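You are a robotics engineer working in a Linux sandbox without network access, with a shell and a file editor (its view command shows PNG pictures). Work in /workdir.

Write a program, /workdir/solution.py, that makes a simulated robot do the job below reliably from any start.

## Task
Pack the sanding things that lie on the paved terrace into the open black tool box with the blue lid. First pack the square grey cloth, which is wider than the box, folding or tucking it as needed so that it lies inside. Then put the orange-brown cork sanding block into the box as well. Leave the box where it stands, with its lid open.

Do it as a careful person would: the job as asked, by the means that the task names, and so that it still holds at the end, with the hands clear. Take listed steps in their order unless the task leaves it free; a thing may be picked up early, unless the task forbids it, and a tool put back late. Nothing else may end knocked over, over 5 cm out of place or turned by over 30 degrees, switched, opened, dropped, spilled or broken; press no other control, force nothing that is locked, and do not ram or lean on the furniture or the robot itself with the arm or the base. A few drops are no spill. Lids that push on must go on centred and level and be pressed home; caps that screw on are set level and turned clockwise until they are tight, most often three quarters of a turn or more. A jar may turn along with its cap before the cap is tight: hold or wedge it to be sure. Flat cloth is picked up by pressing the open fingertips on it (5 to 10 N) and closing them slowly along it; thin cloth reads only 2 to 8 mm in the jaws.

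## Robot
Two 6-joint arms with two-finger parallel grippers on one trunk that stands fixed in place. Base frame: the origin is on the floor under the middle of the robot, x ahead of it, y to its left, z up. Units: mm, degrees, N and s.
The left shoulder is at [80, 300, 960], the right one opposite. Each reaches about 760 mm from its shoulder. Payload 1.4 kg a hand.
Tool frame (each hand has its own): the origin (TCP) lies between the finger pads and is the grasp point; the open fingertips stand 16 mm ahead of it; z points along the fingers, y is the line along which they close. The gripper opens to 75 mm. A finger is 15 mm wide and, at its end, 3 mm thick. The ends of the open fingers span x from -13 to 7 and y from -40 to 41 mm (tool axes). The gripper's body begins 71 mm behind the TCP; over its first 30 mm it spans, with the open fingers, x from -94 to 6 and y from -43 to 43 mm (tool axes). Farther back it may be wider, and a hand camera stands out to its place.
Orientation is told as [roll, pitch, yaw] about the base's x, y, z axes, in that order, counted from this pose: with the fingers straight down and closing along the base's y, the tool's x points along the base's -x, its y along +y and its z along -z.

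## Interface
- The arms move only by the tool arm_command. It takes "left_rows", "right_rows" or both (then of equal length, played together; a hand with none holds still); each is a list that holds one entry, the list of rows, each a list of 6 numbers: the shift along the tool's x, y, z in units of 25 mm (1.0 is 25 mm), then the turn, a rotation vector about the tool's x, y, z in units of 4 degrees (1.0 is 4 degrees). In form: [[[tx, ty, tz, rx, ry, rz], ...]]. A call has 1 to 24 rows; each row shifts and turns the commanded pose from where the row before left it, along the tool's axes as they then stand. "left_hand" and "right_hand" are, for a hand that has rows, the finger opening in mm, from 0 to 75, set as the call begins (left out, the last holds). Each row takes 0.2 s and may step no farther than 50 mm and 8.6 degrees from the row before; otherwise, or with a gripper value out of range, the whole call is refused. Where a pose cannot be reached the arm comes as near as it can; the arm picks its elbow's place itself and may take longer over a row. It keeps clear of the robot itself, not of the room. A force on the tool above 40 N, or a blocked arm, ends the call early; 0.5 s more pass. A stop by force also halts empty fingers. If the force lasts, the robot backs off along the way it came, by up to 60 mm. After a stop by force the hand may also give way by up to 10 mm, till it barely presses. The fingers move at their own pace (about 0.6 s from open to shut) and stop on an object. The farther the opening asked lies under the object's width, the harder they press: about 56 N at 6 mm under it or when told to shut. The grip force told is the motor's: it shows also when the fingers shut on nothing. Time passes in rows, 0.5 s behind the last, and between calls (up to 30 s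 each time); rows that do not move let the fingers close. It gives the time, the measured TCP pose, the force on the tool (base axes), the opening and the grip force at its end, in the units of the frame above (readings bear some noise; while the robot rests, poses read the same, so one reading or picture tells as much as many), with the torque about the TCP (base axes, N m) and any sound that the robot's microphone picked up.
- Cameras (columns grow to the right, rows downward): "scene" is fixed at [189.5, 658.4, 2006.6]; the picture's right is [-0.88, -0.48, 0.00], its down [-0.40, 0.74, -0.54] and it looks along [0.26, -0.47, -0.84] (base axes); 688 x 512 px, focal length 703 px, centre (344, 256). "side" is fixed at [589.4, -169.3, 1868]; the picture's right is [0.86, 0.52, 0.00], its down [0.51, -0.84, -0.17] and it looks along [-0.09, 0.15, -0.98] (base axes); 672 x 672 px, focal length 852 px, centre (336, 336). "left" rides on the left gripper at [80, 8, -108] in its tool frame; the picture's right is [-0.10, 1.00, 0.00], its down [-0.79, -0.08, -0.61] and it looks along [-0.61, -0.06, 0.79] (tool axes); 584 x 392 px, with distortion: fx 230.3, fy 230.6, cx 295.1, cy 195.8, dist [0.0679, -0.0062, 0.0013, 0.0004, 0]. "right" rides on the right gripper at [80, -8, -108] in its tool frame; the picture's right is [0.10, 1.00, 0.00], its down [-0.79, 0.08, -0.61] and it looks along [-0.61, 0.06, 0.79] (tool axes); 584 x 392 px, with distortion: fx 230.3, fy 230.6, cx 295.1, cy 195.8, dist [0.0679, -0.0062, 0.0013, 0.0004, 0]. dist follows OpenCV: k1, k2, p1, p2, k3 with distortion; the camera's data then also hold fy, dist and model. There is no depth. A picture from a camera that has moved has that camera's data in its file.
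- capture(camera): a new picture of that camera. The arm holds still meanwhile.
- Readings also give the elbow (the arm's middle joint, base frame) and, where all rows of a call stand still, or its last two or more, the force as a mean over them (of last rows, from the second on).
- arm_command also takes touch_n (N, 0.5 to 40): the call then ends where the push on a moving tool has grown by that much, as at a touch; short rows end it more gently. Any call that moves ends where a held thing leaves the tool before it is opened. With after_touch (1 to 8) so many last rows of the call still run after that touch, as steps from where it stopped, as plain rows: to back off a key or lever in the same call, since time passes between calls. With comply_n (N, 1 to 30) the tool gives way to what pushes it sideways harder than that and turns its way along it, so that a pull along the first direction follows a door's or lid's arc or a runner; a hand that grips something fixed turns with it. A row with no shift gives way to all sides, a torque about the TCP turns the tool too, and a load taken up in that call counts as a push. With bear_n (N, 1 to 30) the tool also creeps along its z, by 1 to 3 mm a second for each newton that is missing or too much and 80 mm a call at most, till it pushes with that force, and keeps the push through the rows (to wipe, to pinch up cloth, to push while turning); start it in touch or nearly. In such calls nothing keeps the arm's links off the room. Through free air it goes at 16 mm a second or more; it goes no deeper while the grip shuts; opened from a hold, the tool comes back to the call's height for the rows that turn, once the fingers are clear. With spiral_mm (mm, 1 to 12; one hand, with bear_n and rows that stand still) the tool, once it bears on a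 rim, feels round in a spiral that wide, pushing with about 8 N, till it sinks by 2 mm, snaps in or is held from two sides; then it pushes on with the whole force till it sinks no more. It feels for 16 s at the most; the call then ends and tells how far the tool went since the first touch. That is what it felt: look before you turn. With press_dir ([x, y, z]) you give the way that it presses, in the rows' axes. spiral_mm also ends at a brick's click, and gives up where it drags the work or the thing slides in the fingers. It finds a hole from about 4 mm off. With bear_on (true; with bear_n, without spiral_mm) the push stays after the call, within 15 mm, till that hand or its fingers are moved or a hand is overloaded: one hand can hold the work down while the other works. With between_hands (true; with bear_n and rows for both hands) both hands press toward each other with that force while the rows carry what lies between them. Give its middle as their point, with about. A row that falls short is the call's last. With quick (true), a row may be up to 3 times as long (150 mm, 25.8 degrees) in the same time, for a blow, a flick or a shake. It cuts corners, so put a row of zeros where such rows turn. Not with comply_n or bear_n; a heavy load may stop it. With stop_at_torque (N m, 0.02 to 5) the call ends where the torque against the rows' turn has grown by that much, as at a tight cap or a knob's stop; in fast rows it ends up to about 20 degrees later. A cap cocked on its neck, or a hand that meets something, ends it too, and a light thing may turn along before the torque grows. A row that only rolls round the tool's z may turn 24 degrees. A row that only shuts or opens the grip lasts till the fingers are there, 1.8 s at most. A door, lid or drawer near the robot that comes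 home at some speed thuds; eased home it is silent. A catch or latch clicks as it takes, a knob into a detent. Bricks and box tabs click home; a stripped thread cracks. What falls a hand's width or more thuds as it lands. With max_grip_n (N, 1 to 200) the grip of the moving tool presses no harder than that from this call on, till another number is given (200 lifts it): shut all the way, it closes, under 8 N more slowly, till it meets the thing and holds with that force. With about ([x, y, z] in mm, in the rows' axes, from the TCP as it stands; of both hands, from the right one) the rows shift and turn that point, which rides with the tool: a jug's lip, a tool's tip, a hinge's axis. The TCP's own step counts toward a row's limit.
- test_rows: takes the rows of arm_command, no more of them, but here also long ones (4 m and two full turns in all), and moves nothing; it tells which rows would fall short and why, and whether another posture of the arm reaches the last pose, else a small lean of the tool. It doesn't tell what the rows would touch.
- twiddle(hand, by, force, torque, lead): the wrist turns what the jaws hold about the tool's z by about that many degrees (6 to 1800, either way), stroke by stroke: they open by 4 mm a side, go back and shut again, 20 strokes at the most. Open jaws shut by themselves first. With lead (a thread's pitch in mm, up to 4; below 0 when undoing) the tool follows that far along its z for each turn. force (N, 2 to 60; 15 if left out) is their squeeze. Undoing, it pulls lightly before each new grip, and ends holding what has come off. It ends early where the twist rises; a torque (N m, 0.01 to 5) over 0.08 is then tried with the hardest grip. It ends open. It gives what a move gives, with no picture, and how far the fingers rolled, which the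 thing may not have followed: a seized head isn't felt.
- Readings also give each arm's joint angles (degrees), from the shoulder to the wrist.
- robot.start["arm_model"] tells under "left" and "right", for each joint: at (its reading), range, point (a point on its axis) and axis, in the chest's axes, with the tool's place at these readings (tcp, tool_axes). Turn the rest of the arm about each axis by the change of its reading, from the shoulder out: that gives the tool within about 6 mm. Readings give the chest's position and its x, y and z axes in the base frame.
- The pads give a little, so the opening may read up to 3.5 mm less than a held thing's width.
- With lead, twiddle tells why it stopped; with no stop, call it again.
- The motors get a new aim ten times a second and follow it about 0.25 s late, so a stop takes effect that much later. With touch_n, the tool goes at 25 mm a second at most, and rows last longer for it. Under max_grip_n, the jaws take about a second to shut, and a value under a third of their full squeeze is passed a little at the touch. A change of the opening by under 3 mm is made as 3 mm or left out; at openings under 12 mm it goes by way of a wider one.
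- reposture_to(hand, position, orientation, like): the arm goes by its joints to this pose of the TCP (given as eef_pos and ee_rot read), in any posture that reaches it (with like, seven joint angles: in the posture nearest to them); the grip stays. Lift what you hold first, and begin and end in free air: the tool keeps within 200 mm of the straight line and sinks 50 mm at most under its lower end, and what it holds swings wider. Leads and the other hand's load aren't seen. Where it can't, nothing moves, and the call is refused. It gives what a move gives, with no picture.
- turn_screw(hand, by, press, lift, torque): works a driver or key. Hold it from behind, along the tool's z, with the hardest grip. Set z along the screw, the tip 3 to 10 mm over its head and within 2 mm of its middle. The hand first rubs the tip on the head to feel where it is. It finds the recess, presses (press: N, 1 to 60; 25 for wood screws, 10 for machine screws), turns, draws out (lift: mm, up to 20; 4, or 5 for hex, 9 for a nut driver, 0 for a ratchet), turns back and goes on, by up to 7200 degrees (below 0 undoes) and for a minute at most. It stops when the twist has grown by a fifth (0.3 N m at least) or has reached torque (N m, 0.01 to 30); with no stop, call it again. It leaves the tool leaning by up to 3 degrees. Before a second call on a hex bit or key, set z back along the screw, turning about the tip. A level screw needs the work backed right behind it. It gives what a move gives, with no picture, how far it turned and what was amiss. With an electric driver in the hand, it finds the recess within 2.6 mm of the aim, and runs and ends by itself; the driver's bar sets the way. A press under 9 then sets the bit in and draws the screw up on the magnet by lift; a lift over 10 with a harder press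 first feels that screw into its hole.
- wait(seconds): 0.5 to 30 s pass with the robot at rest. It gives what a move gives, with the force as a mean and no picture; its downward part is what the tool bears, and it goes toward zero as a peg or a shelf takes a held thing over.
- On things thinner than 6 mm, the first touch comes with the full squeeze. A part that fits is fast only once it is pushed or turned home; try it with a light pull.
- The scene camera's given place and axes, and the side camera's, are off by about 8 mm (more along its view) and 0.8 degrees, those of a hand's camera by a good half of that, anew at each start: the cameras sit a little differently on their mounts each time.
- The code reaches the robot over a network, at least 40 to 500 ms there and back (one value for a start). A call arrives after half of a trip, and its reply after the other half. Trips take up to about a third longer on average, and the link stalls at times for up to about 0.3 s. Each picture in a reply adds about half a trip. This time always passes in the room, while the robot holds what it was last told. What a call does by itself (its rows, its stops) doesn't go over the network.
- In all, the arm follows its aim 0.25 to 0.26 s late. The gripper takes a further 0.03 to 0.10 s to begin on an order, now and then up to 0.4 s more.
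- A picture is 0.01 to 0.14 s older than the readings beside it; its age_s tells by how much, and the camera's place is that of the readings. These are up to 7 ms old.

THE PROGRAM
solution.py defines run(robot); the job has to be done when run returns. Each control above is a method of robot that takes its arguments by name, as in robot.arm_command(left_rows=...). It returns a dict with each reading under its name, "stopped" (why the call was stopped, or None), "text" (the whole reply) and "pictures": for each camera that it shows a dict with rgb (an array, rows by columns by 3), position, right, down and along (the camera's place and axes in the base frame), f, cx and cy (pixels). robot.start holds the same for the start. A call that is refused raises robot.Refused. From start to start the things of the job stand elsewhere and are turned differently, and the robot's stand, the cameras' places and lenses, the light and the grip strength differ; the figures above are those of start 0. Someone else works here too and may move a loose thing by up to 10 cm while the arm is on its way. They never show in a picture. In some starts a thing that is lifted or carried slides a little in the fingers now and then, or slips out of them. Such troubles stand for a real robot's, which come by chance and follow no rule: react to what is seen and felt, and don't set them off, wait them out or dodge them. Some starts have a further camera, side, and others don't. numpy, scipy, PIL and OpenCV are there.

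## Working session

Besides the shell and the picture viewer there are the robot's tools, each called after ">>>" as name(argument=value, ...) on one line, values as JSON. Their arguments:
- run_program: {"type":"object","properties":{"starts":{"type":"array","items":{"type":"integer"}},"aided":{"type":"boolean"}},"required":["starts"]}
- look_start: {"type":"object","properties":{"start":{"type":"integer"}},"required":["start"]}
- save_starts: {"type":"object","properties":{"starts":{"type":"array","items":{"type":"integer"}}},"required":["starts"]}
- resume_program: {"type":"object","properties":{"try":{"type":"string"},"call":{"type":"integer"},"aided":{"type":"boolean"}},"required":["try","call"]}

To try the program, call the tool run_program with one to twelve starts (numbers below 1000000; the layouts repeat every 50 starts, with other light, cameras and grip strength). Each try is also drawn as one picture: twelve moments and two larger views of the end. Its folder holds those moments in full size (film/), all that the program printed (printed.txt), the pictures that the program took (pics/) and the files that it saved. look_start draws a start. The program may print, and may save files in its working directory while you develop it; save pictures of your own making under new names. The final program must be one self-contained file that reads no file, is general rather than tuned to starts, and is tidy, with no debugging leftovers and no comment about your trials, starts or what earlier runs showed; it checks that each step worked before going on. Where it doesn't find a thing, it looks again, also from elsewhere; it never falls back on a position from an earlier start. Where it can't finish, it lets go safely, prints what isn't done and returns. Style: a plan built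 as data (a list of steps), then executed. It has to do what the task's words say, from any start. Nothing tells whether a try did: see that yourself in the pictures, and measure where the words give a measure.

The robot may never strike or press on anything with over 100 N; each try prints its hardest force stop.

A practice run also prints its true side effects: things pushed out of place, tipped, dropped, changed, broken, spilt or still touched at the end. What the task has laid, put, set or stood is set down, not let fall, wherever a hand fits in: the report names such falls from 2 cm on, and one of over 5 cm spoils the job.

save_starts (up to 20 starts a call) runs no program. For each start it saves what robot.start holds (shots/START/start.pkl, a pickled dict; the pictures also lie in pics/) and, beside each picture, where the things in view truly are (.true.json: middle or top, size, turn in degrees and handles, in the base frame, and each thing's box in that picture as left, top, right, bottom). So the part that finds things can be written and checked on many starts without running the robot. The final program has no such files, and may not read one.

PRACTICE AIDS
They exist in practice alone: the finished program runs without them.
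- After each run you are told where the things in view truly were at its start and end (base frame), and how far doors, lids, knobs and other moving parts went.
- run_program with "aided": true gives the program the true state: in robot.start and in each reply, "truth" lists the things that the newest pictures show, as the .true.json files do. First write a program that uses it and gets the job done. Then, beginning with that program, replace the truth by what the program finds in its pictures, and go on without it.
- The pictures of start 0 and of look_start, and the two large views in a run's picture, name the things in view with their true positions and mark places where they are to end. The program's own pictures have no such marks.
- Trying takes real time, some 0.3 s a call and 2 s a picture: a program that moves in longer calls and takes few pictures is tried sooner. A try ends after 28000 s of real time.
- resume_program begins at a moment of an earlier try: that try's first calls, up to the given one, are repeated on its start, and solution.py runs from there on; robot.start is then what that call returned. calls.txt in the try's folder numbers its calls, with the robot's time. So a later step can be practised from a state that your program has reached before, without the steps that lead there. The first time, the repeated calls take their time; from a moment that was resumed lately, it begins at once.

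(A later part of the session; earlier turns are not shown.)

>>> run_program(starts=[200,201,202,203,204,205,206,207,208,209,210,211], aided=false)

```text
start 200: the program ran to its end; ended at 209 s after 92 calls; force stops 0; side effects: none; picture: runs/027_start200/film.png
truly, at the start (base frame, mm): rag middle [609.0, 389.0, 803.0], its own corners [[747.0, 524.0, 803.0], [483.0, 528.0, 804.0], [476.0, 261.0, 803.0], [740.0, 258.0, 804.0]], 100% lying open; tool box middle [620.0, 20.0, 861.0], turned -90.0 degrees; sanding block middle [549.0, -259.0, 815.0], turned -56.0 degrees; brown screw box left flap middle [798.0, 414.0, 910.0], turned to 6.0 degrees (shut 0.0, open 110.0); short batten middle [813.0, -353.0, 827.0], turned 0.0 degrees; pointed picket middle [769.0, -516.0, 809.0], turned -90.0 degrees
truly, at the end (base frame, mm): rag middle [624.0, 123.0, 830.0], its own corners [[712.0, 44.0, 807.0], [678.0, 208.0, 808.0], [555.0, 133.0, 810.0], [593.0, 65.0, 807.0]], 30% lying open; tool box middle [620.0, 20.0, 861.0], turned -90.0 degrees; sanding block middle [649.0, -37.0, 821.0], turned -92.0 degrees
truly, parts that move: brown screw box left flap turns from 0 (shut) to 110 (open) degrees: 6 at the start, 6 to 6 on the way, 6 at the end; brown screw box lock tab turns from -89 (shut) to 110 (open) degrees: 22 at the start, 22 to 22 on the way, 22 at the end; tool box lid turns from 0 (shut) to 105 (open) degrees: 105 at the start, 105 to 105 on the way, 105 at the end; brown screw box lid turns from 0 (shut) to 170 (open) degrees: 177.2 at the start, 177.2 to 177.2 on the way, 177.2 at the end; brown screw box right flap turns from 0 (shut) to 110 (open) degrees: 14 at the start, 14 to 14 on the way, 14 at the end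; tape hook slides from 0 (shut) to 56 (open) mm: 56 at the start, 56 to 56 on the way, 56 at the end
Done: the cloth and the sanding block lie in the tool box.

start 201: the program ran to its end; ended at 240 s after 99 calls; force stops 0; side effects: none; picture: runs/027_start201/film.png
truly, at the start (base frame, mm): rag middle [459.0, 389.0, 803.0], its own corners [[597.0, 524.0, 803.0], [333.0, 528.0, 804.0], [326.0, 261.0, 803.0], [590.0, 258.0, 804.0]], 100% lying open; tool box middle [506.0, 25.0, 861.0], turned -89.0 degrees; sanding block middle [479.0, -335.0, 815.0], turned -15.0 degrees; started screw middle [620.0, -353.0, 845.0], turned -90.0 degrees; wood chip middle [628.0, 254.0, 801.0], turned 10.0 degrees; brown screw box left flap middle [648.0, 414.0, 910.0], turned to 6.0 degrees (shut 0.0, open 110.0); short batten middle [663.0, -353.0, 827.0], turned 0.0 degrees; pointed picket middle [619.0, -516.0, 809.0], turned -90.0 degrees; brown screw box lock tab middle [703.0, 363.0, 912.0], turned to 22.0 degrees (shut -89.0, open 110.0); started screw middle [708.0, -353.0, 845.0], turned -90.0 degrees; brown screw box middle [713.0, 392.0, 854.0], turned -18.0 degrees; wood chip middle [727.0, 303.0, 801.0], turned -40.0 degrees; pointed picket middle [708.0, -516.0, 809.0], turned -90.0 degrees; brown screw box lid middle [738.0, 470.0, 913.0], turned to 177.2 degrees (shut 0.0, open 170.0); brown screw box right flap middle [778.0, 370.0, 912.0], turned to 14.0 degrees (shut 0.0, open 110.0); wood chip middle [619.0, 617.0, 801.0], turned 25.0 degrees
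truly, at the end (base frame, mm): rag middle [510.0, 115.0, 832.0], its own corners [[581.0, 49.0, 808.0], [481.0, 198.0, 808.0], [460.0, 160.0, 809.0], [464.0, 84.0, 808.0]], 28% lying open; tool box middle [506.0, 25.0, 861.0], turned -89.0 degrees; sanding block middle [507.0, -39.0, 819.0], turned -86.0 degrees
truly, parts that move: brown screw box left flap turns from 0 (shut) to 110 (open) degrees: 6 at the start, 6 to 6 on the way, 6 at the end; brown screw box lock tab turns from -89 (shut) to 110 (open) degrees: 22 at the start, 22 to 22 on the way, 22 at the end; brown screw box lid turns from 0 (shut) to 170 (open) degrees: 177.2 at the start, 177.2 to 177.2 on the way, 177.2 at the end; brown screw box right flap turns from 0 (shut) to 110 (open) degrees: 14 at the start, 14 to 14 on the way, 14 at the end; tool box lid turns from 0 (shut) to 105 (open) degrees: 105 at the start, 105 to 105 on the way, 105 at the end; tape hook slides from 0 (shut) to 56 (open) mm: 56 at the start, 56 to 56 on the way, 56 at the end
Could not grip the block: the sanding block has been moved
Done: the cloth and the sanding block lie in the tool box.

start 202: the program ran to its end; ended at 314 s after 124 calls; force stops 0; side effects: none; picture: runs/027_start202/film.png
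truly, at the start (base frame, mm): rag middle [609.0, 339.0, 803.0], its own corners [[747.0, 474.0, 803.0], [483.0, 478.0, 804.0], [476.0, 211.0, 803.0], [740.0, 208.0, 804.0]], 100% lying open; tool box middle [622.0, -54.0, 861.0], turned 97.0 degrees; sanding block middle [507.0, -351.0, 815.0], turned -116.0 degrees; tool box lid middle [449.0, -75.0, 1017.0], turned to 105.0 degrees (shut 0.0, open 105.0); started screw middle [770.0, -403.0, 845.0], turned -90.0 degrees; pointed picket middle [769.0, -566.0, 809.0], turned -90.0 degrees; short batten middle [813.0, -403.0, 827.0], turned 0.0 degrees
truly, at the end (base frame, mm): rag middle [629.0, 25.0, 834.0], its own corners [[702.0, 41.0, 808.0], [640.0, 6.0, 807.0], [584.0, 84.0, 808.0], [540.0, 18.0, 808.0]], 24% lying open; tool box middle [622.0, -54.0, 861.0], turned 97.0 degrees; sanding block middle [613.0, -207.0, 859.0], turned -172.0 degrees
truly, parts that move: tool box lid turns from 0 (shut) to 105 (open) degrees: 105 at the start, 105 to 105 on the way, 105 at the end; brown screw box left flap turns from 0 (shut) to 110 (open) degrees: 6 at the start, 6 to 6 on the way, 6 at the end; brown screw box lock tab turns from -89 (shut) to 110 (open) degrees: 22 at the start, 22 to 22 on the way, 22 at the end; brown screw box lid turns from 0 (shut) to 170 (open) degrees: 177.2 at the start, 177.2 to 177.2 on the way, 177.2 at the end; brown screw box right flap turns from 0 (shut) to 110 (open) degrees: 14 at the start, 14 to 14 on the way, 14 at the end; tape hook slides from 0 (shut) to 56 (open) mm: 56 at the start, 56 to 56 on the way, 56 at the end; outer tape length slides from 0 (shut) to 56 (open) mm: 56 at the start, 56 to 56 on the way, 56 at the end
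Could not grip the block: the sanding block has been moved
Could not set the block down in the box: it did not get down to the box's floor
Done: the cloth and the sanding block lie in the tool box.

start 203: the program ran to its end; ended at 204 s after 87 calls; force stops 0; side effects: none; picture: runs/027_start203/film.png
truly, at the start (base frame, mm): rag middle [509.0, 389.0, 803.0], its own corners [[647.0, 524.0, 803.0], [383.0, 528.0, 804.0], [376.0, 261.0, 803.0], [640.0, 258.0, 804.0]], 100% lying open; tool box middle [483.0, 21.0, 861.0], turned -71.0 degrees; sanding block middle [379.0, -290.0, 815.0], turned 63.0 degrees; brown screw box left flap middle [698.0, 414.0, 910.0], turned to 6.0 degrees (shut 0.0, open 110.0); short batten middle [713.0, -353.0, 827.0], turned 0.0 degrees; pointed picket middle [669.0, -516.0, 809.0], turned -90.0 degrees; tool box lid middle [648.0, 79.0, 1017.0], turned to 105.0 degrees (shut 0.0, open 105.0); brown screw box lock tab middle [753.0, 363.0, 912.0], turned to 22.0 degrees (shut -89.0, open 110.0); started screw middle [758.0, -353.0, 845.0], turned -90.0 degrees; brown screw box middle [763.0, 392.0, 854.0], turned -18.0 degrees; wood chip middle [777.0, 303.0, 801.0], turned -40.0 degrees; pointed picket middle [758.0, -516.0, 809.0], turned -90.0 degrees; brown screw box lid middle [788.0, 470.0, 913.0], turned to 177.2 degrees (shut 0.0, open 170.0); wood chip middle [669.0, 617.0, 801.0], turned 25.0 degrees
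truly, at the end (base frame, mm): rag middle [440.0, 113.0, 831.0], its own corners [[532.0, 74.0, 808.0], [439.0, 198.0, 807.0], [389.0, 77.0, 807.0], [426.0, 73.0, 807.0]], 27% lying open; tool box middle [483.0, 21.0, 861.0], turned -71.0 degrees; sanding block middle [503.0, -25.0, 819.0], turned -71.0 degrees
truly, parts that move: brown screw box left flap turns from 0 (shut) to 110 (open) degrees: 6 at the start, 6 to 6 on the way, 6 at the end; tool box lid turns from 0 (shut) to 105 (open) degrees: 105 at the start, 105 to 105 on the way, 105 at the end; brown screw box lock tab turns from -89 (shut) to 110 (open) degrees: 22 at the start, 22 to 22 on the way, 22 at the end; brown screw box lid turns from 0 (shut) to 170 (open) degrees: 177.2 at the start, 177.2 to 177.2 on the way, 177.2 at the end; brown screw box right flap turns from 0 (shut) to 110 (open) degrees: 14 at the start, 14 to 14 on the way, 14 at the end; tape hook slides from 0 (shut) to 56 (open) mm: 56 at the start, 56 to 56 on the way, 56 at the end
Done: the cloth and the sanding block lie in the tool box.

start 204: the program ran to its end; ended at 197 s after 85 calls; force stops 0; side effects: none; picture: runs/027_start204/film.png
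truly, at the start (base frame, mm): rag middle [559.0, 389.0, 803.0], its own corners [[697.0, 524.0, 803.0], [433.0, 528.0, 804.0], [426.0, 261.0, 803.0], [690.0, 258.0, 804.0]], 100% lying open; tool box middle [576.0, -11.0, 861.0], turned -84.0 degrees; sanding block middle [510.0, -309.0, 815.0], turned -22.0 degrees; started screw middle [720.0, -353.0, 845.0], turned -90.0 degrees; brown screw box left flap middle [748.0, 414.0, 910.0], turned to 6.0 degrees (shut 0.0, open 110.0); short batten middle [763.0, -353.0, 827.0], turned 0.0 degrees; pointed picket middle [719.0, -516.0, 809.0], turned -90.0 degrees; brown screw box lock tab middle [803.0, 363.0, 912.0], turned to 22.0 degrees (shut -89.0, open 110.0); brown screw box middle [813.0, 392.0, 854.0], turned -18.0 degrees; wood chip middle [827.0, 303.0, 801.0], turned -40.0 degrees
truly, at the end (base frame, mm): rag middle [566.0, 87.0, 828.0], its own corners [[586.0, 19.0, 808.0], [624.0, 154.0, 807.0], [530.0, 125.0, 807.0], [525.0, 47.0, 807.0]], 31% lying open; tool box middle [576.0, -11.0, 861.0], turned -84.0 degrees; sanding block middle [594.0, -70.0, 819.0], turned -84.0 degrees
truly, parts that move: brown screw box left flap turns from 0 (shut) to 110 (open) degrees: 6 at the start, 6 to 6 on the way, 6 at the end; brown screw box lock tab turns from -89 (shut) to 110 (open) degrees: 22 at the start, 22 to 22 on the way, 22 at the end; tool box lid turns from 0 (shut) to 105 (open) degrees: 105 at the start, 105 to 105 on the way, 105 at the end; brown screw box lid turns from 0 (shut) to 170 (open) degrees: 177.2 at the start, 177.2 to 177.2 on the way, 177.2 at the end; brown screw box right flap turns from 0 (shut) to 110 (open) degrees: 14 at the start, 14 to 14 on the way, 14 at the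 end; tape hook slides from 0 (shut) to 56 (open) mm: 56 at the start, 56 to 56 on the way, 56 at the end
Done: the cloth and the sanding block lie in the tool box.

start 205: the program ran to its end; ended at 337 s after 117 calls; force stops 0; side effects: none; picture: runs/027_start205/film.png
truly, at the start (base frame, mm): rag middle [559.0, 339.0, 803.0], its own corners [[697.0, 474.0, 803.0], [433.0, 478.0, 804.0], [426.0, 211.0, 803.0], [690.0, 208.0, 804.0]], 100% lying open; tool box middle [505.0, -42.0, 861.0], turned -99.0 degrees; sanding block middle [624.0, -333.0, 815.0], turned 81.0 degrees; started screw middle [720.0, -403.0, 845.0], turned -90.0 degrees; brown screw box left flap middle [748.0, 364.0, 910.0], turned to 6.0 degrees (shut 0.0, open 110.0); short batten middle [763.0, -403.0, 827.0], turned 0.0 degrees; tool box lid middle [678.0, -69.0, 1017.0], turned to 105.0 degrees (shut 0.0, open 105.0); brown screw box lock tab middle [803.0, 313.0, 912.0], turned to 22.0 degrees (shut -89.0, open 110.0); pointed picket middle [719.0, -566.0, 809.0], turned -90.0 degrees; brown screw box middle [813.0, 342.0, 854.0], turned -18.0 degrees; started screw middle [808.0, -403.0, 845.0], turned -90.0 degrees; wood chip middle [719.0, 567.0, 801.0], turned 25.0 degrees
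truly, at the end (base frame, mm): rag middle [522.0, 49.0, 830.0], its own corners [[512.0, -79.0, 806.0], [496.0, 74.0, 807.0], [497.0, 105.0, 811.0], [520.0, 29.0, 811.0]], 32% lying open; tool box middle [505.0, -42.0, 861.0], turned -99.0 degrees; sanding block middle [493.0, -115.0, 821.0], turned 80.0 degrees
truly, parts that move: brown screw box left flap turns from 0 (shut) to 110 (open) degrees: 6 at the start, 6 to 6 on the way, 6 at the end; tool box lid turns from 0 (shut) to 105 (open) degrees: 105 at the start, 105 to 105 on the way, 105 at the end; brown screw box lock tab turns from -89 (shut) to 110 (open) degrees: 22 at the start, 22 to 22 on the way, 22 at the end; brown screw box lid turns from 0 (shut) to 170 (open) degrees: 177.2 at the start, 177.2 to 177.2 on the way, 177.2 at the end; brown screw box right flap turns from 0 (shut) to 110 (open) degrees: 14 at the start, 14 to 14 on the way, 14 at the end; tape hook slides from 0 (shut) to 56 (open) mm: 56 at the start, 56 to 56 on the way, 56 at the end; outer tape length slides from 0 (shut) to 56 (open) mm: 56 at the start, 56 to 56 on the way, 56 at the end; middle tape length slides from 0 (shut) to 56 (open) mm: 56 at the start, 56 to 56 on the way, 56 at the end
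Done: the cloth and the sanding block lie in the tool box.

start 206: the program ran to its end; ended at 222 s after 87 calls; force stops 0; side effects: none; picture: runs/027_start206/film.png
truly, at the start (base frame, mm): rag middle [509.0, 439.0, 803.0], its own corners [[647.0, 574.0, 803.0], [383.0, 578.0, 804.0], [376.0, 311.0, 803.0], [640.0, 308.0, 804.0]], 100% lying open; tool box middle [520.0, 70.0, 861.0], turned -90.0 degrees; sanding block middle [454.0, -264.0, 815.0], turned 36.0 degrees; started screw middle [670.0, -303.0, 845.0], turned -90.0 degrees; short batten middle [713.0, -303.0, 827.0], turned 0.0 degrees; pointed picket middle [669.0, -466.0, 809.0], turned -90.0 degrees; started screw middle [758.0, -303.0, 845.0], turned -90.0 degrees; pointed picket middle [758.0, -466.0, 809.0], turned -90.0 degrees; brown screw box left flap middle [698.0, 464.0, 910.0], turned to 6.0 degrees (shut 0.0, open 110.0)
truly, at the end (base frame, mm): rag middle [524.0, 162.0, 829.0], its own corners [[528.0, 33.0, 806.0], [485.0, 208.0, 810.0], [479.0, 223.0, 808.0], [515.0, 136.0, 807.0]], 30% lying open; tool box middle [520.0, 70.0, 861.0], turned -90.0 degrees; sanding block middle [524.0, 17.0, 822.0], turned -83.0 degrees
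truly, parts that move: brown screw box left flap turns from 0 (shut) to 110 (open) degrees: 6 at the start, 6 to 6 on the way, 6 at the end; brown screw box lock tab turns from -89 (shut) to 110 (open) degrees: 22 at the start, 22 to 22 on the way, 22 at the end; tool box lid turns from 0 (shut) to 105 (open) degrees: 105 at the start, 105 to 105 on the way, 105 at the end; brown screw box lid turns from 0 (shut) to 170 (open) degrees: 177.2 at the start, 177.2 to 177.2 on the way, 177.2 at the end; brown screw box right flap turns from 0 (shut) to 110 (open) degrees: 14 at the start, 14 to 14 on the way, 14 at the end; tape hook slides from 0 (shut) to 56 (open) mm: 56 at the start, 56 to 56 on the way, 56 at the end
Done: the cloth and the sanding block lie in the tool box.

start 207: the program ran to its end; ended at 276 s after 106 calls; force stops 0; side effects: none; picture: runs/027_start207/film.png
truly, at the start (base frame, mm): rag middle [559.0, 339.0, 803.0], its own corners [[697.0, 474.0, 803.0], [433.0, 478.0, 804.0], [426.0, 211.0, 803.0], [690.0, 208.0, 804.0]], 100% lying open; tool box middle [588.0, -75.0, 861.0], turned 86.0 degrees; sanding block middle [495.0, -345.0, 815.0], turned 14.0 degrees; started screw middle [720.0, -403.0, 845.0], turned -90.0 degrees; wood chip middle [728.0, 204.0, 801.0], turned 10.0 degrees; brown screw box left flap middle [748.0, 364.0, 910.0], turned to 6.0 degrees (shut 0.0, open 110.0); tool box lid middle [414.0, -62.0, 1017.0], turned to 105.0 degrees (shut 0.0, open 105.0); pointed picket middle [719.0, -566.0, 809.0], turned -90.0 degrees; short batten middle [763.0, -403.0, 827.0], turned 0.0 degrees; brown screw box lock tab middle [803.0, 313.0, 912.0], turned to 22.0 degrees (shut -89.0,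 open 110.0); brown screw box middle [813.0, 342.0, 854.0], turned -18.0 degrees; wood chip middle [827.0, 253.0, 801.0], turned -40.0 degrees
truly, at the end (base frame, mm): rag middle [577.0, -4.0, 825.0], its own corners [[583.0, -42.0, 807.0], [636.0, -40.0, 806.0], [597.0, 31.0, 810.0], [528.0, 46.0, 807.0]], 26% lying open; tool box middle [588.0, -75.0, 861.0], turned 86.0 degrees; sanding block middle [577.0, -182.0, 859.0], turned 177.0 degrees
truly, parts that move: brown screw box left flap turns from 0 (shut) to 110 (open) degrees: 6 at the start, 6 to 6 on the way, 6 at the end; tool box lid turns from 0 (shut) to 105 (open) degrees: 105 at the start, 105 to 105 on the way, 105 at the end; brown screw box lock tab turns from -89 (shut) to 110 (open) degrees: 22 at the start, 22 to 22 on the way, 22 at the end; brown screw box lid turns from 0 (shut) to 170 (open) degrees: 177.2 at the start, 177.2 to 177.2 on the way, 177.2 at the end; brown screw box right flap turns from 0 (shut) to 110 (open) degrees: 14 at the start, 14 to 14 on the way, 14 at the end; tape hook slides from 0 (shut) to 56 (open) mm: 56 at the start, 56 to 56 on the way, 56 at the end
Done: the cloth and the sanding block lie in the tool box.

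start 208: the program ran to its end; ended at 281 s after 110 calls; force stops 0; side effects: none; picture: runs/027_start208/film.png
truly, at the start (base frame, mm): rag middle [609.0, 439.0, 803.0], its own corners [[747.0, 574.0, 803.0], [483.0, 578.0, 804.0], [476.0, 311.0, 803.0], [740.0, 308.0, 804.0]], 100% lying open; tool box middle [571.0, 44.0, 861.0], turned 85.0 degrees; sanding block middle [549.0, -260.0, 815.0], turned -51.0 degrees; tool box lid middle [397.0, 59.0, 1017.0], turned to 105.0 degrees (shut 0.0, open 105.0); started screw middle [770.0, -303.0, 845.0], turned -90.0 degrees; pointed picket middle [769.0, -466.0, 809.0], turned -90.0 degrees; short batten middle [813.0, -303.0, 827.0], turned 0.0 degrees
truly, at the end (base frame, mm): rag middle [548.0, 143.0, 824.0], its own corners [[579.0, 41.0, 808.0], [589.0, 108.0, 807.0], [526.0, 181.0, 807.0], [496.0, 155.0, 810.0]], 27% lying open; tool box middle [571.0, 44.0, 861.0], turned 85.0 degrees; sanding block middle [583.0, -76.0, 819.0], turned 86.0 degrees
truly, parts that move: tool box lid turns from 0 (shut) to 105 (open) degrees: 105 at the start, 105 to 105 on the way, 105 at the end; brown screw box left flap turns from 0 (shut) to 110 (open) degrees: 6 at the start, 6 to 6 on the way, 6 at the end; brown screw box lock tab turns from -89 (shut) to 110 (open) degrees: 22 at the start, 22 to 22 on the way, 22 at the end; brown screw box lid turns from 0 (shut) to 170 (open) degrees: 177.2 at the start, 177.2 to 177.2 on the way, 177.2 at the end; brown screw box right flap turns from 0 (shut) to 110 (open) degrees: 14 at the start, 14 to 14 on the way, 14 at the end; tape hook slides from 0 (shut) to 56 (open) mm: 56 at the start, 56 to 56 on the way, 56 at the end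; inner tape length slides from 0 (shut) to 56 (open) mm: 56 at the start, 56 to 56 on the way, 56 at the end
Done: the cloth and the sanding block lie in the tool box.

start 209: the program ran to its end; ended at 239 s after 94 calls; force stops 0; side effects: none; picture: runs/027_start209/film.png
truly, at the start (base frame, mm): rag middle [609.0, 389.0, 803.0], its own corners [[747.0, 524.0, 803.0], [483.0, 528.0, 804.0], [476.0, 261.0, 803.0], [740.0, 258.0, 804.0]], 100% lying open; tool box middle [593.0, 35.0, 861.0], turned 85.0 degrees; sanding block middle [573.0, -358.0, 815.0], turned -53.0 degrees; tool box lid middle [419.0, 50.0, 1017.0], turned to 105.0 degrees (shut 0.0, open 105.0); started screw middle [770.0, -353.0, 845.0], turned -90.0 degrees; short batten middle [813.0, -353.0, 827.0], turned 0.0 degrees; pointed picket middle [769.0, -516.0, 809.0], turned -90.0 degrees
truly, at the end (base frame, mm): rag middle [578.0, 144.0, 840.0], its own corners [[579.0, 98.0, 816.0], [624.0, 96.0, 807.0], [558.0, 181.0, 812.0], [512.0, 156.0, 812.0]], 20% lying open; tool box middle [593.0, 35.0, 861.0], turned 85.0 degrees; sanding block middle [605.0, -84.0, 819.0], turned 83.0 degrees
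truly, parts that move: tool box lid turns from 0 (shut) to 105 (open) degrees: 105 at the start, 105 to 105 on the way, 105 at the end; brown screw box left flap turns from 0 (shut) to 110 (open) degrees: 6 at the start, 6 to 6 on the way, 6 at the end; brown screw box lock tab turns from -89 (shut) to 110 (open) degrees: 22 at the start, 22 to 22 on the way, 22 at the end; brown screw box lid turns from 0 (shut) to 170 (open) degrees: 177.2 at the start, 177.2 to 177.2 on the way, 177.2 at the end; brown screw box right flap turns from 0 (shut) to 110 (open) degrees: 14 at the start, 14 to 14 on the way, 14 at the end; tape hook slides from 0 (shut) to 56 (open) mm: 56 at the start, 56 to 56 on the way, 56 at the end; outer tape length slides from 0 (shut) to 56 (open) mm: 56 at the start, 56 to 56 on the way, 56 at the end; middle tape length slides from 0 (shut) to 56 (open) mm: 56 at the start, 56 to 56 on the way, 56 at the end
Done: the cloth and the sanding block lie in the tool box.

start 210: the program ran to its end; ended at 232 s after 92 calls; force stops 0; side effects: none; picture: runs/027_start210/film.png
truly, at the start (base frame, mm): rag middle [559.0, 389.0, 803.0], its own corners [[697.0, 524.0, 803.0], [433.0, 528.0, 804.0], [426.0, 261.0, 803.0], [690.0, 258.0, 804.0]], 100% lying open; tool box middle [570.0, 20.0, 861.0], turned -90.0 degrees; sanding block middle [600.0, -361.0, 815.0], turned -138.0 degrees; started screw middle [720.0, -353.0, 845.0], turned -90.0 degrees; brown screw box left flap middle [748.0, 414.0, 910.0], turned to 6.0 degrees (shut 0.0, open 110.0); short batten middle [763.0, -353.0, 827.0], turned 0.0 degrees; pointed picket middle [719.0, -516.0, 809.0], turned -90.0 degrees; brown screw box lock tab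 middle [803.0, 363.0, 912.0], turned to 22.0 degrees (shut -89.0, open 110.0); started screw middle [808.0, -353.0, 845.0], turned -90.0 degrees; brown screw box middle [813.0, 392.0, 854.0], turned -18.0 degrees
truly, at the end (base frame, mm): rag middle [568.0, 114.0, 827.0], its own corners [[634.0, 48.0, 810.0], [634.0, 202.0, 808.0], [484.0, 108.0, 807.0], [519.0, 107.0, 807.0]], 34% lying open; tool box middle [570.0, 20.0, 861.0], turned -90.0 degrees; sanding block middle [592.0, -50.0, 819.0], turned 101.0 degrees
truly, parts that move: brown screw box left flap turns from 0 (shut) to 110 (open) degrees: 6 at the start, 6 to 6 on the way, 6 at the end; brown screw box lock tab turns from -89 (shut) to 110 (open) degrees: 22 at the start, 22 to 22 on the way, 22 at the end; tool box lid turns from 0 (shut) to 105 (open) degrees: 105 at the start, 105 to 105 on the way, 105 at the end; brown screw box lid turns from 0 (shut) to 170 (open) degrees: 177.2 at the start, 177.2 to 177.2 on the way, 177.2 at the end; brown screw box right flap turns from 0 (shut) to 110 (open) degrees: 14 at the start, 14 to 14 on the way, 14 at the end; tape hook slides from 0 (shut) to 56 (open) mm: 56 at the start, 56 to 56 on the way, 56 at the end; outer tape length slides from 0 (shut) to 56 (open) mm: 56 at the start, 56 to 56 on the way, 56 at the end; inner tape length slides from 0 (shut) to 56 (open) mm: 56 at the start, 56 to 56 on the way, 56 at the end
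Done: the cloth and the sanding block lie in the tool box.

start 211: the program ran to its end; ended at 230 s after 93 calls; force stops 0; side effects: none; picture: runs/027_start211/film.png
truly, at the start (base frame, mm): rag middle [509.0, 339.0, 803.0], its own corners [[647.0, 474.0, 803.0], [383.0, 478.0, 804.0], [376.0, 211.0, 803.0], [640.0, 208.0, 804.0]], 100% lying open; tool box middle [541.0, -38.0, 861.0], turned 93.0 degrees; sanding block middle [451.0, -423.0, 815.0], turned -100.0 degrees; started screw middle [670.0, -403.0, 845.0], turned -90.0 degrees; short batten middle [713.0, -403.0, 827.0], turned 0.0 degrees; started screw middle [758.0, -403.0, 845.0], turned -90.0 degrees; brown screw box left flap middle [698.0, 364.0, 910.0], turned to 6.0 degrees (shut 0.0, open 110.0); pointed picket middle [669.0, -566.0, 809.0], turned -90.0 degrees; tool box lid middle [367.0, -46.0, 1017.0], turned to 105.0 degrees (shut 0.0, open 105.0); brown screw box lock tab middle [753.0, 313.0, 912.0], turned to 22.0 degrees (shut -89.0, open 110.0); pointed picket middle [758.0, -566.0, 809.0], turned -90.0 degrees; brown screw box middle [763.0, 342.0, 854.0], turned -18.0 degrees; wood chip middle [669.0, 567.0, 801.0], turned 25.0 degrees; wood chip middle [777.0, 253.0, 801.0], turned -40.0 degrees; brown screw box lid middle [788.0, 420.0, 913.0], turned to 177.2 degrees (shut 0.0, open 170.0); short batten middle [859.0, -521.0, 809.0], turned -88.0 degrees
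truly, at the end (base frame, mm): rag middle [528.0, 38.0, 822.0], its own corners [[604.0, -50.0, 816.0], [568.0, 41.0, 807.0], [525.0, 78.0, 808.0], [471.0, 100.0, 807.0]], 31% lying open; tool box middle [541.0, -38.0, 861.0], turned 93.0 degrees; sanding block middle [538.0, -167.0, 859.0], turned -176.0 degrees
truly, parts that move: brown screw box left flap turns from 0 (shut) to 110 (open) degrees: 6 at the start, 6 to 6 on the way, 6 at the end; tool box lid turns from 0 (shut) to 105 (open) degrees: 105 at the start, 105 to 105 on the way, 105 at the end; brown screw box lock tab turns from -89 (shut) to 110 (open) degrees: 22 at the start, 22 to 22 on the way, 22 at the end; brown screw box lid turns from 0 (shut) to 170 (open) degrees: 177.2 at the start, 177.2 to 177.2 on the way, 177.2 at the end; brown screw box right flap turns from 0 (shut) to 110 (open) degrees: 14 at the start, 14 to 14 on the way, 14 at the end; tape hook slides from 0 (shut) to 56 (open) mm: 56 at the start, 56 to 56 on the way, 56 at the end; outer tape length slides from 0 (shut) to 56 (open) mm: 56 at the start, 56 to 56 on the way, 56 at the end; middle tape length slides from 0 (shut) to 56 (open) mm: 56 at the start, 56 to 56 on the way, 56 at the end
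Done: the cloth and the sanding block lie in the tool box.
```

```bash
cd /workdir && cat > dev/ends.py <<'E'
import sys, glob
from PIL import Image, ImageDraw
ds = sorted(glob.glob(f'/workdir/runs/{sys.argv[1]}_*'))
W, H = 500, 372
out = Image.new('RGB', (W * 4, H * ((len(ds) + 3) // 4)))
for i, d in enumerate(ds):
    im = Image.open(d + '/film.png').convert('RGB').crop((50, 600, 590, 1000)).resize((W, H))
    ImageDraw.Draw(im).text((4, 4), d.split('start')[-1], fill=(255, 0, 0))
    out.paste(im, (W * (i % 4), H * (i // 4)))
out.save('/workdir/pics/ends_%s.jpg' % sys.argv[1], quality=88)
E
python dev/ends.py 027; ls runs/027_start202 runs/027_start202/film
```

```text
runs/027_start202:
calls.txt
film
film.png
pics
printed.txt
solution.py

runs/027_start202/film:
00_0s.png
01_15s.png
02_48s.png
03_64s.png
04_78s.png
05_103s.png
06_131s.png
07_155s.png
08_191s.png
09_234s.png
10_284s.png
11_314s.png
```

View /workdir/pics/ends_027.jpg

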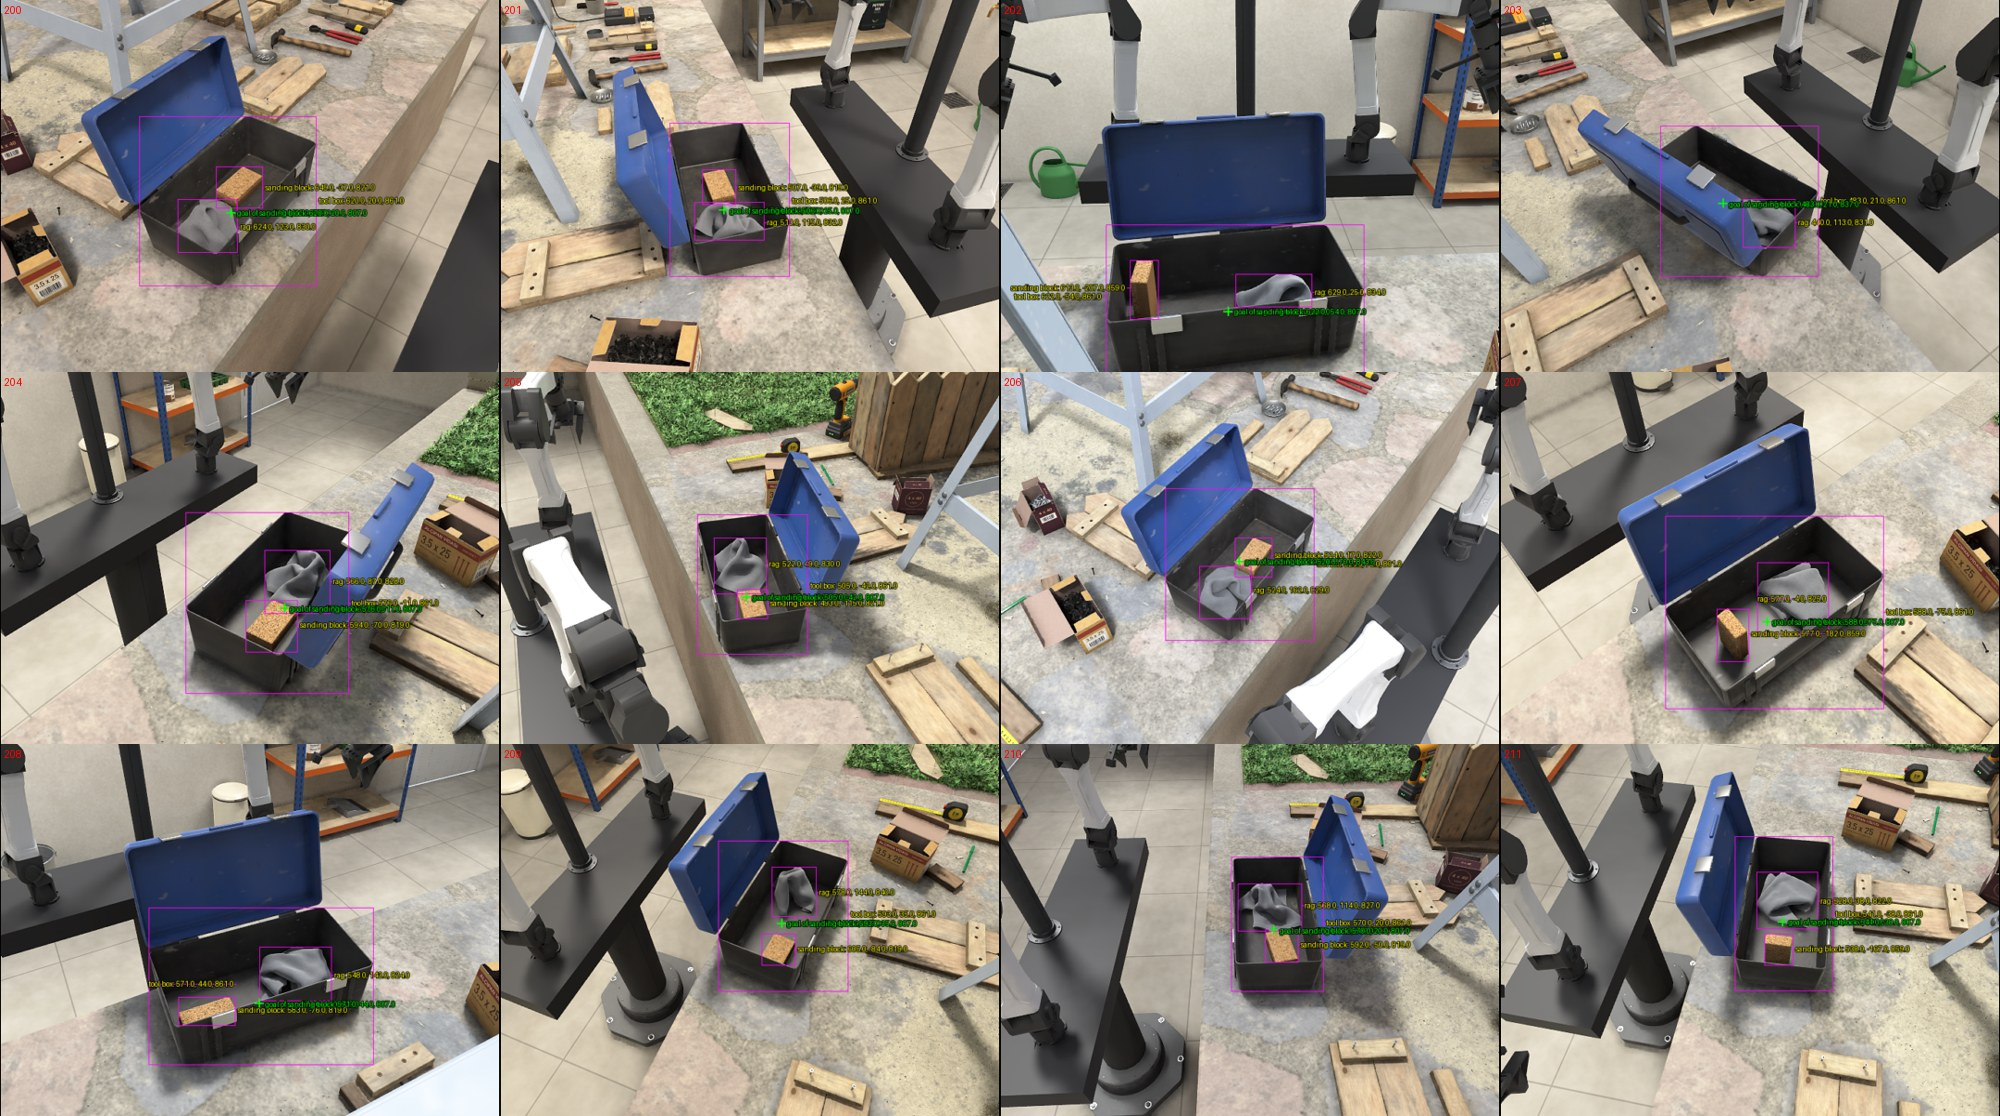

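```bash
cd /workdir && tail -32 runs/027_start202/calls.txt | cut -c1-150
```

```text
93 242.3 s arm_command
94 247.7 s arm_command
95 249.9 s arm_command
96 250.0 s capture
97 254.7 s arm_command
98 257.8 s arm_command
99 258.8 s arm_command
100 261.6 s arm_command
101 262.8 s arm_command
102 263.6 s reposture_to
103 266.0 s arm_command
104 266.0 s capture
105 266.3 s capture
106 266.7 s capture
107 274.7 s arm_command
108 276.4 s arm_command
109 276.5 s capture
110 283.7 s arm_command
111 287.5 s arm_command
112 288.6 s arm_command
113 289.6 s arm_command
114 293.0 s arm_command
115 294.2 s arm_command
116 295.0 s reposture_to
117 296.4 s arm_command
118 301.8 s arm_command
119 303.4 s arm_command
120 307.6 s arm_command
121 307.7 s capture
122 314.0 s arm_command
123 314.1 s capture
124 314.3 s capture
```

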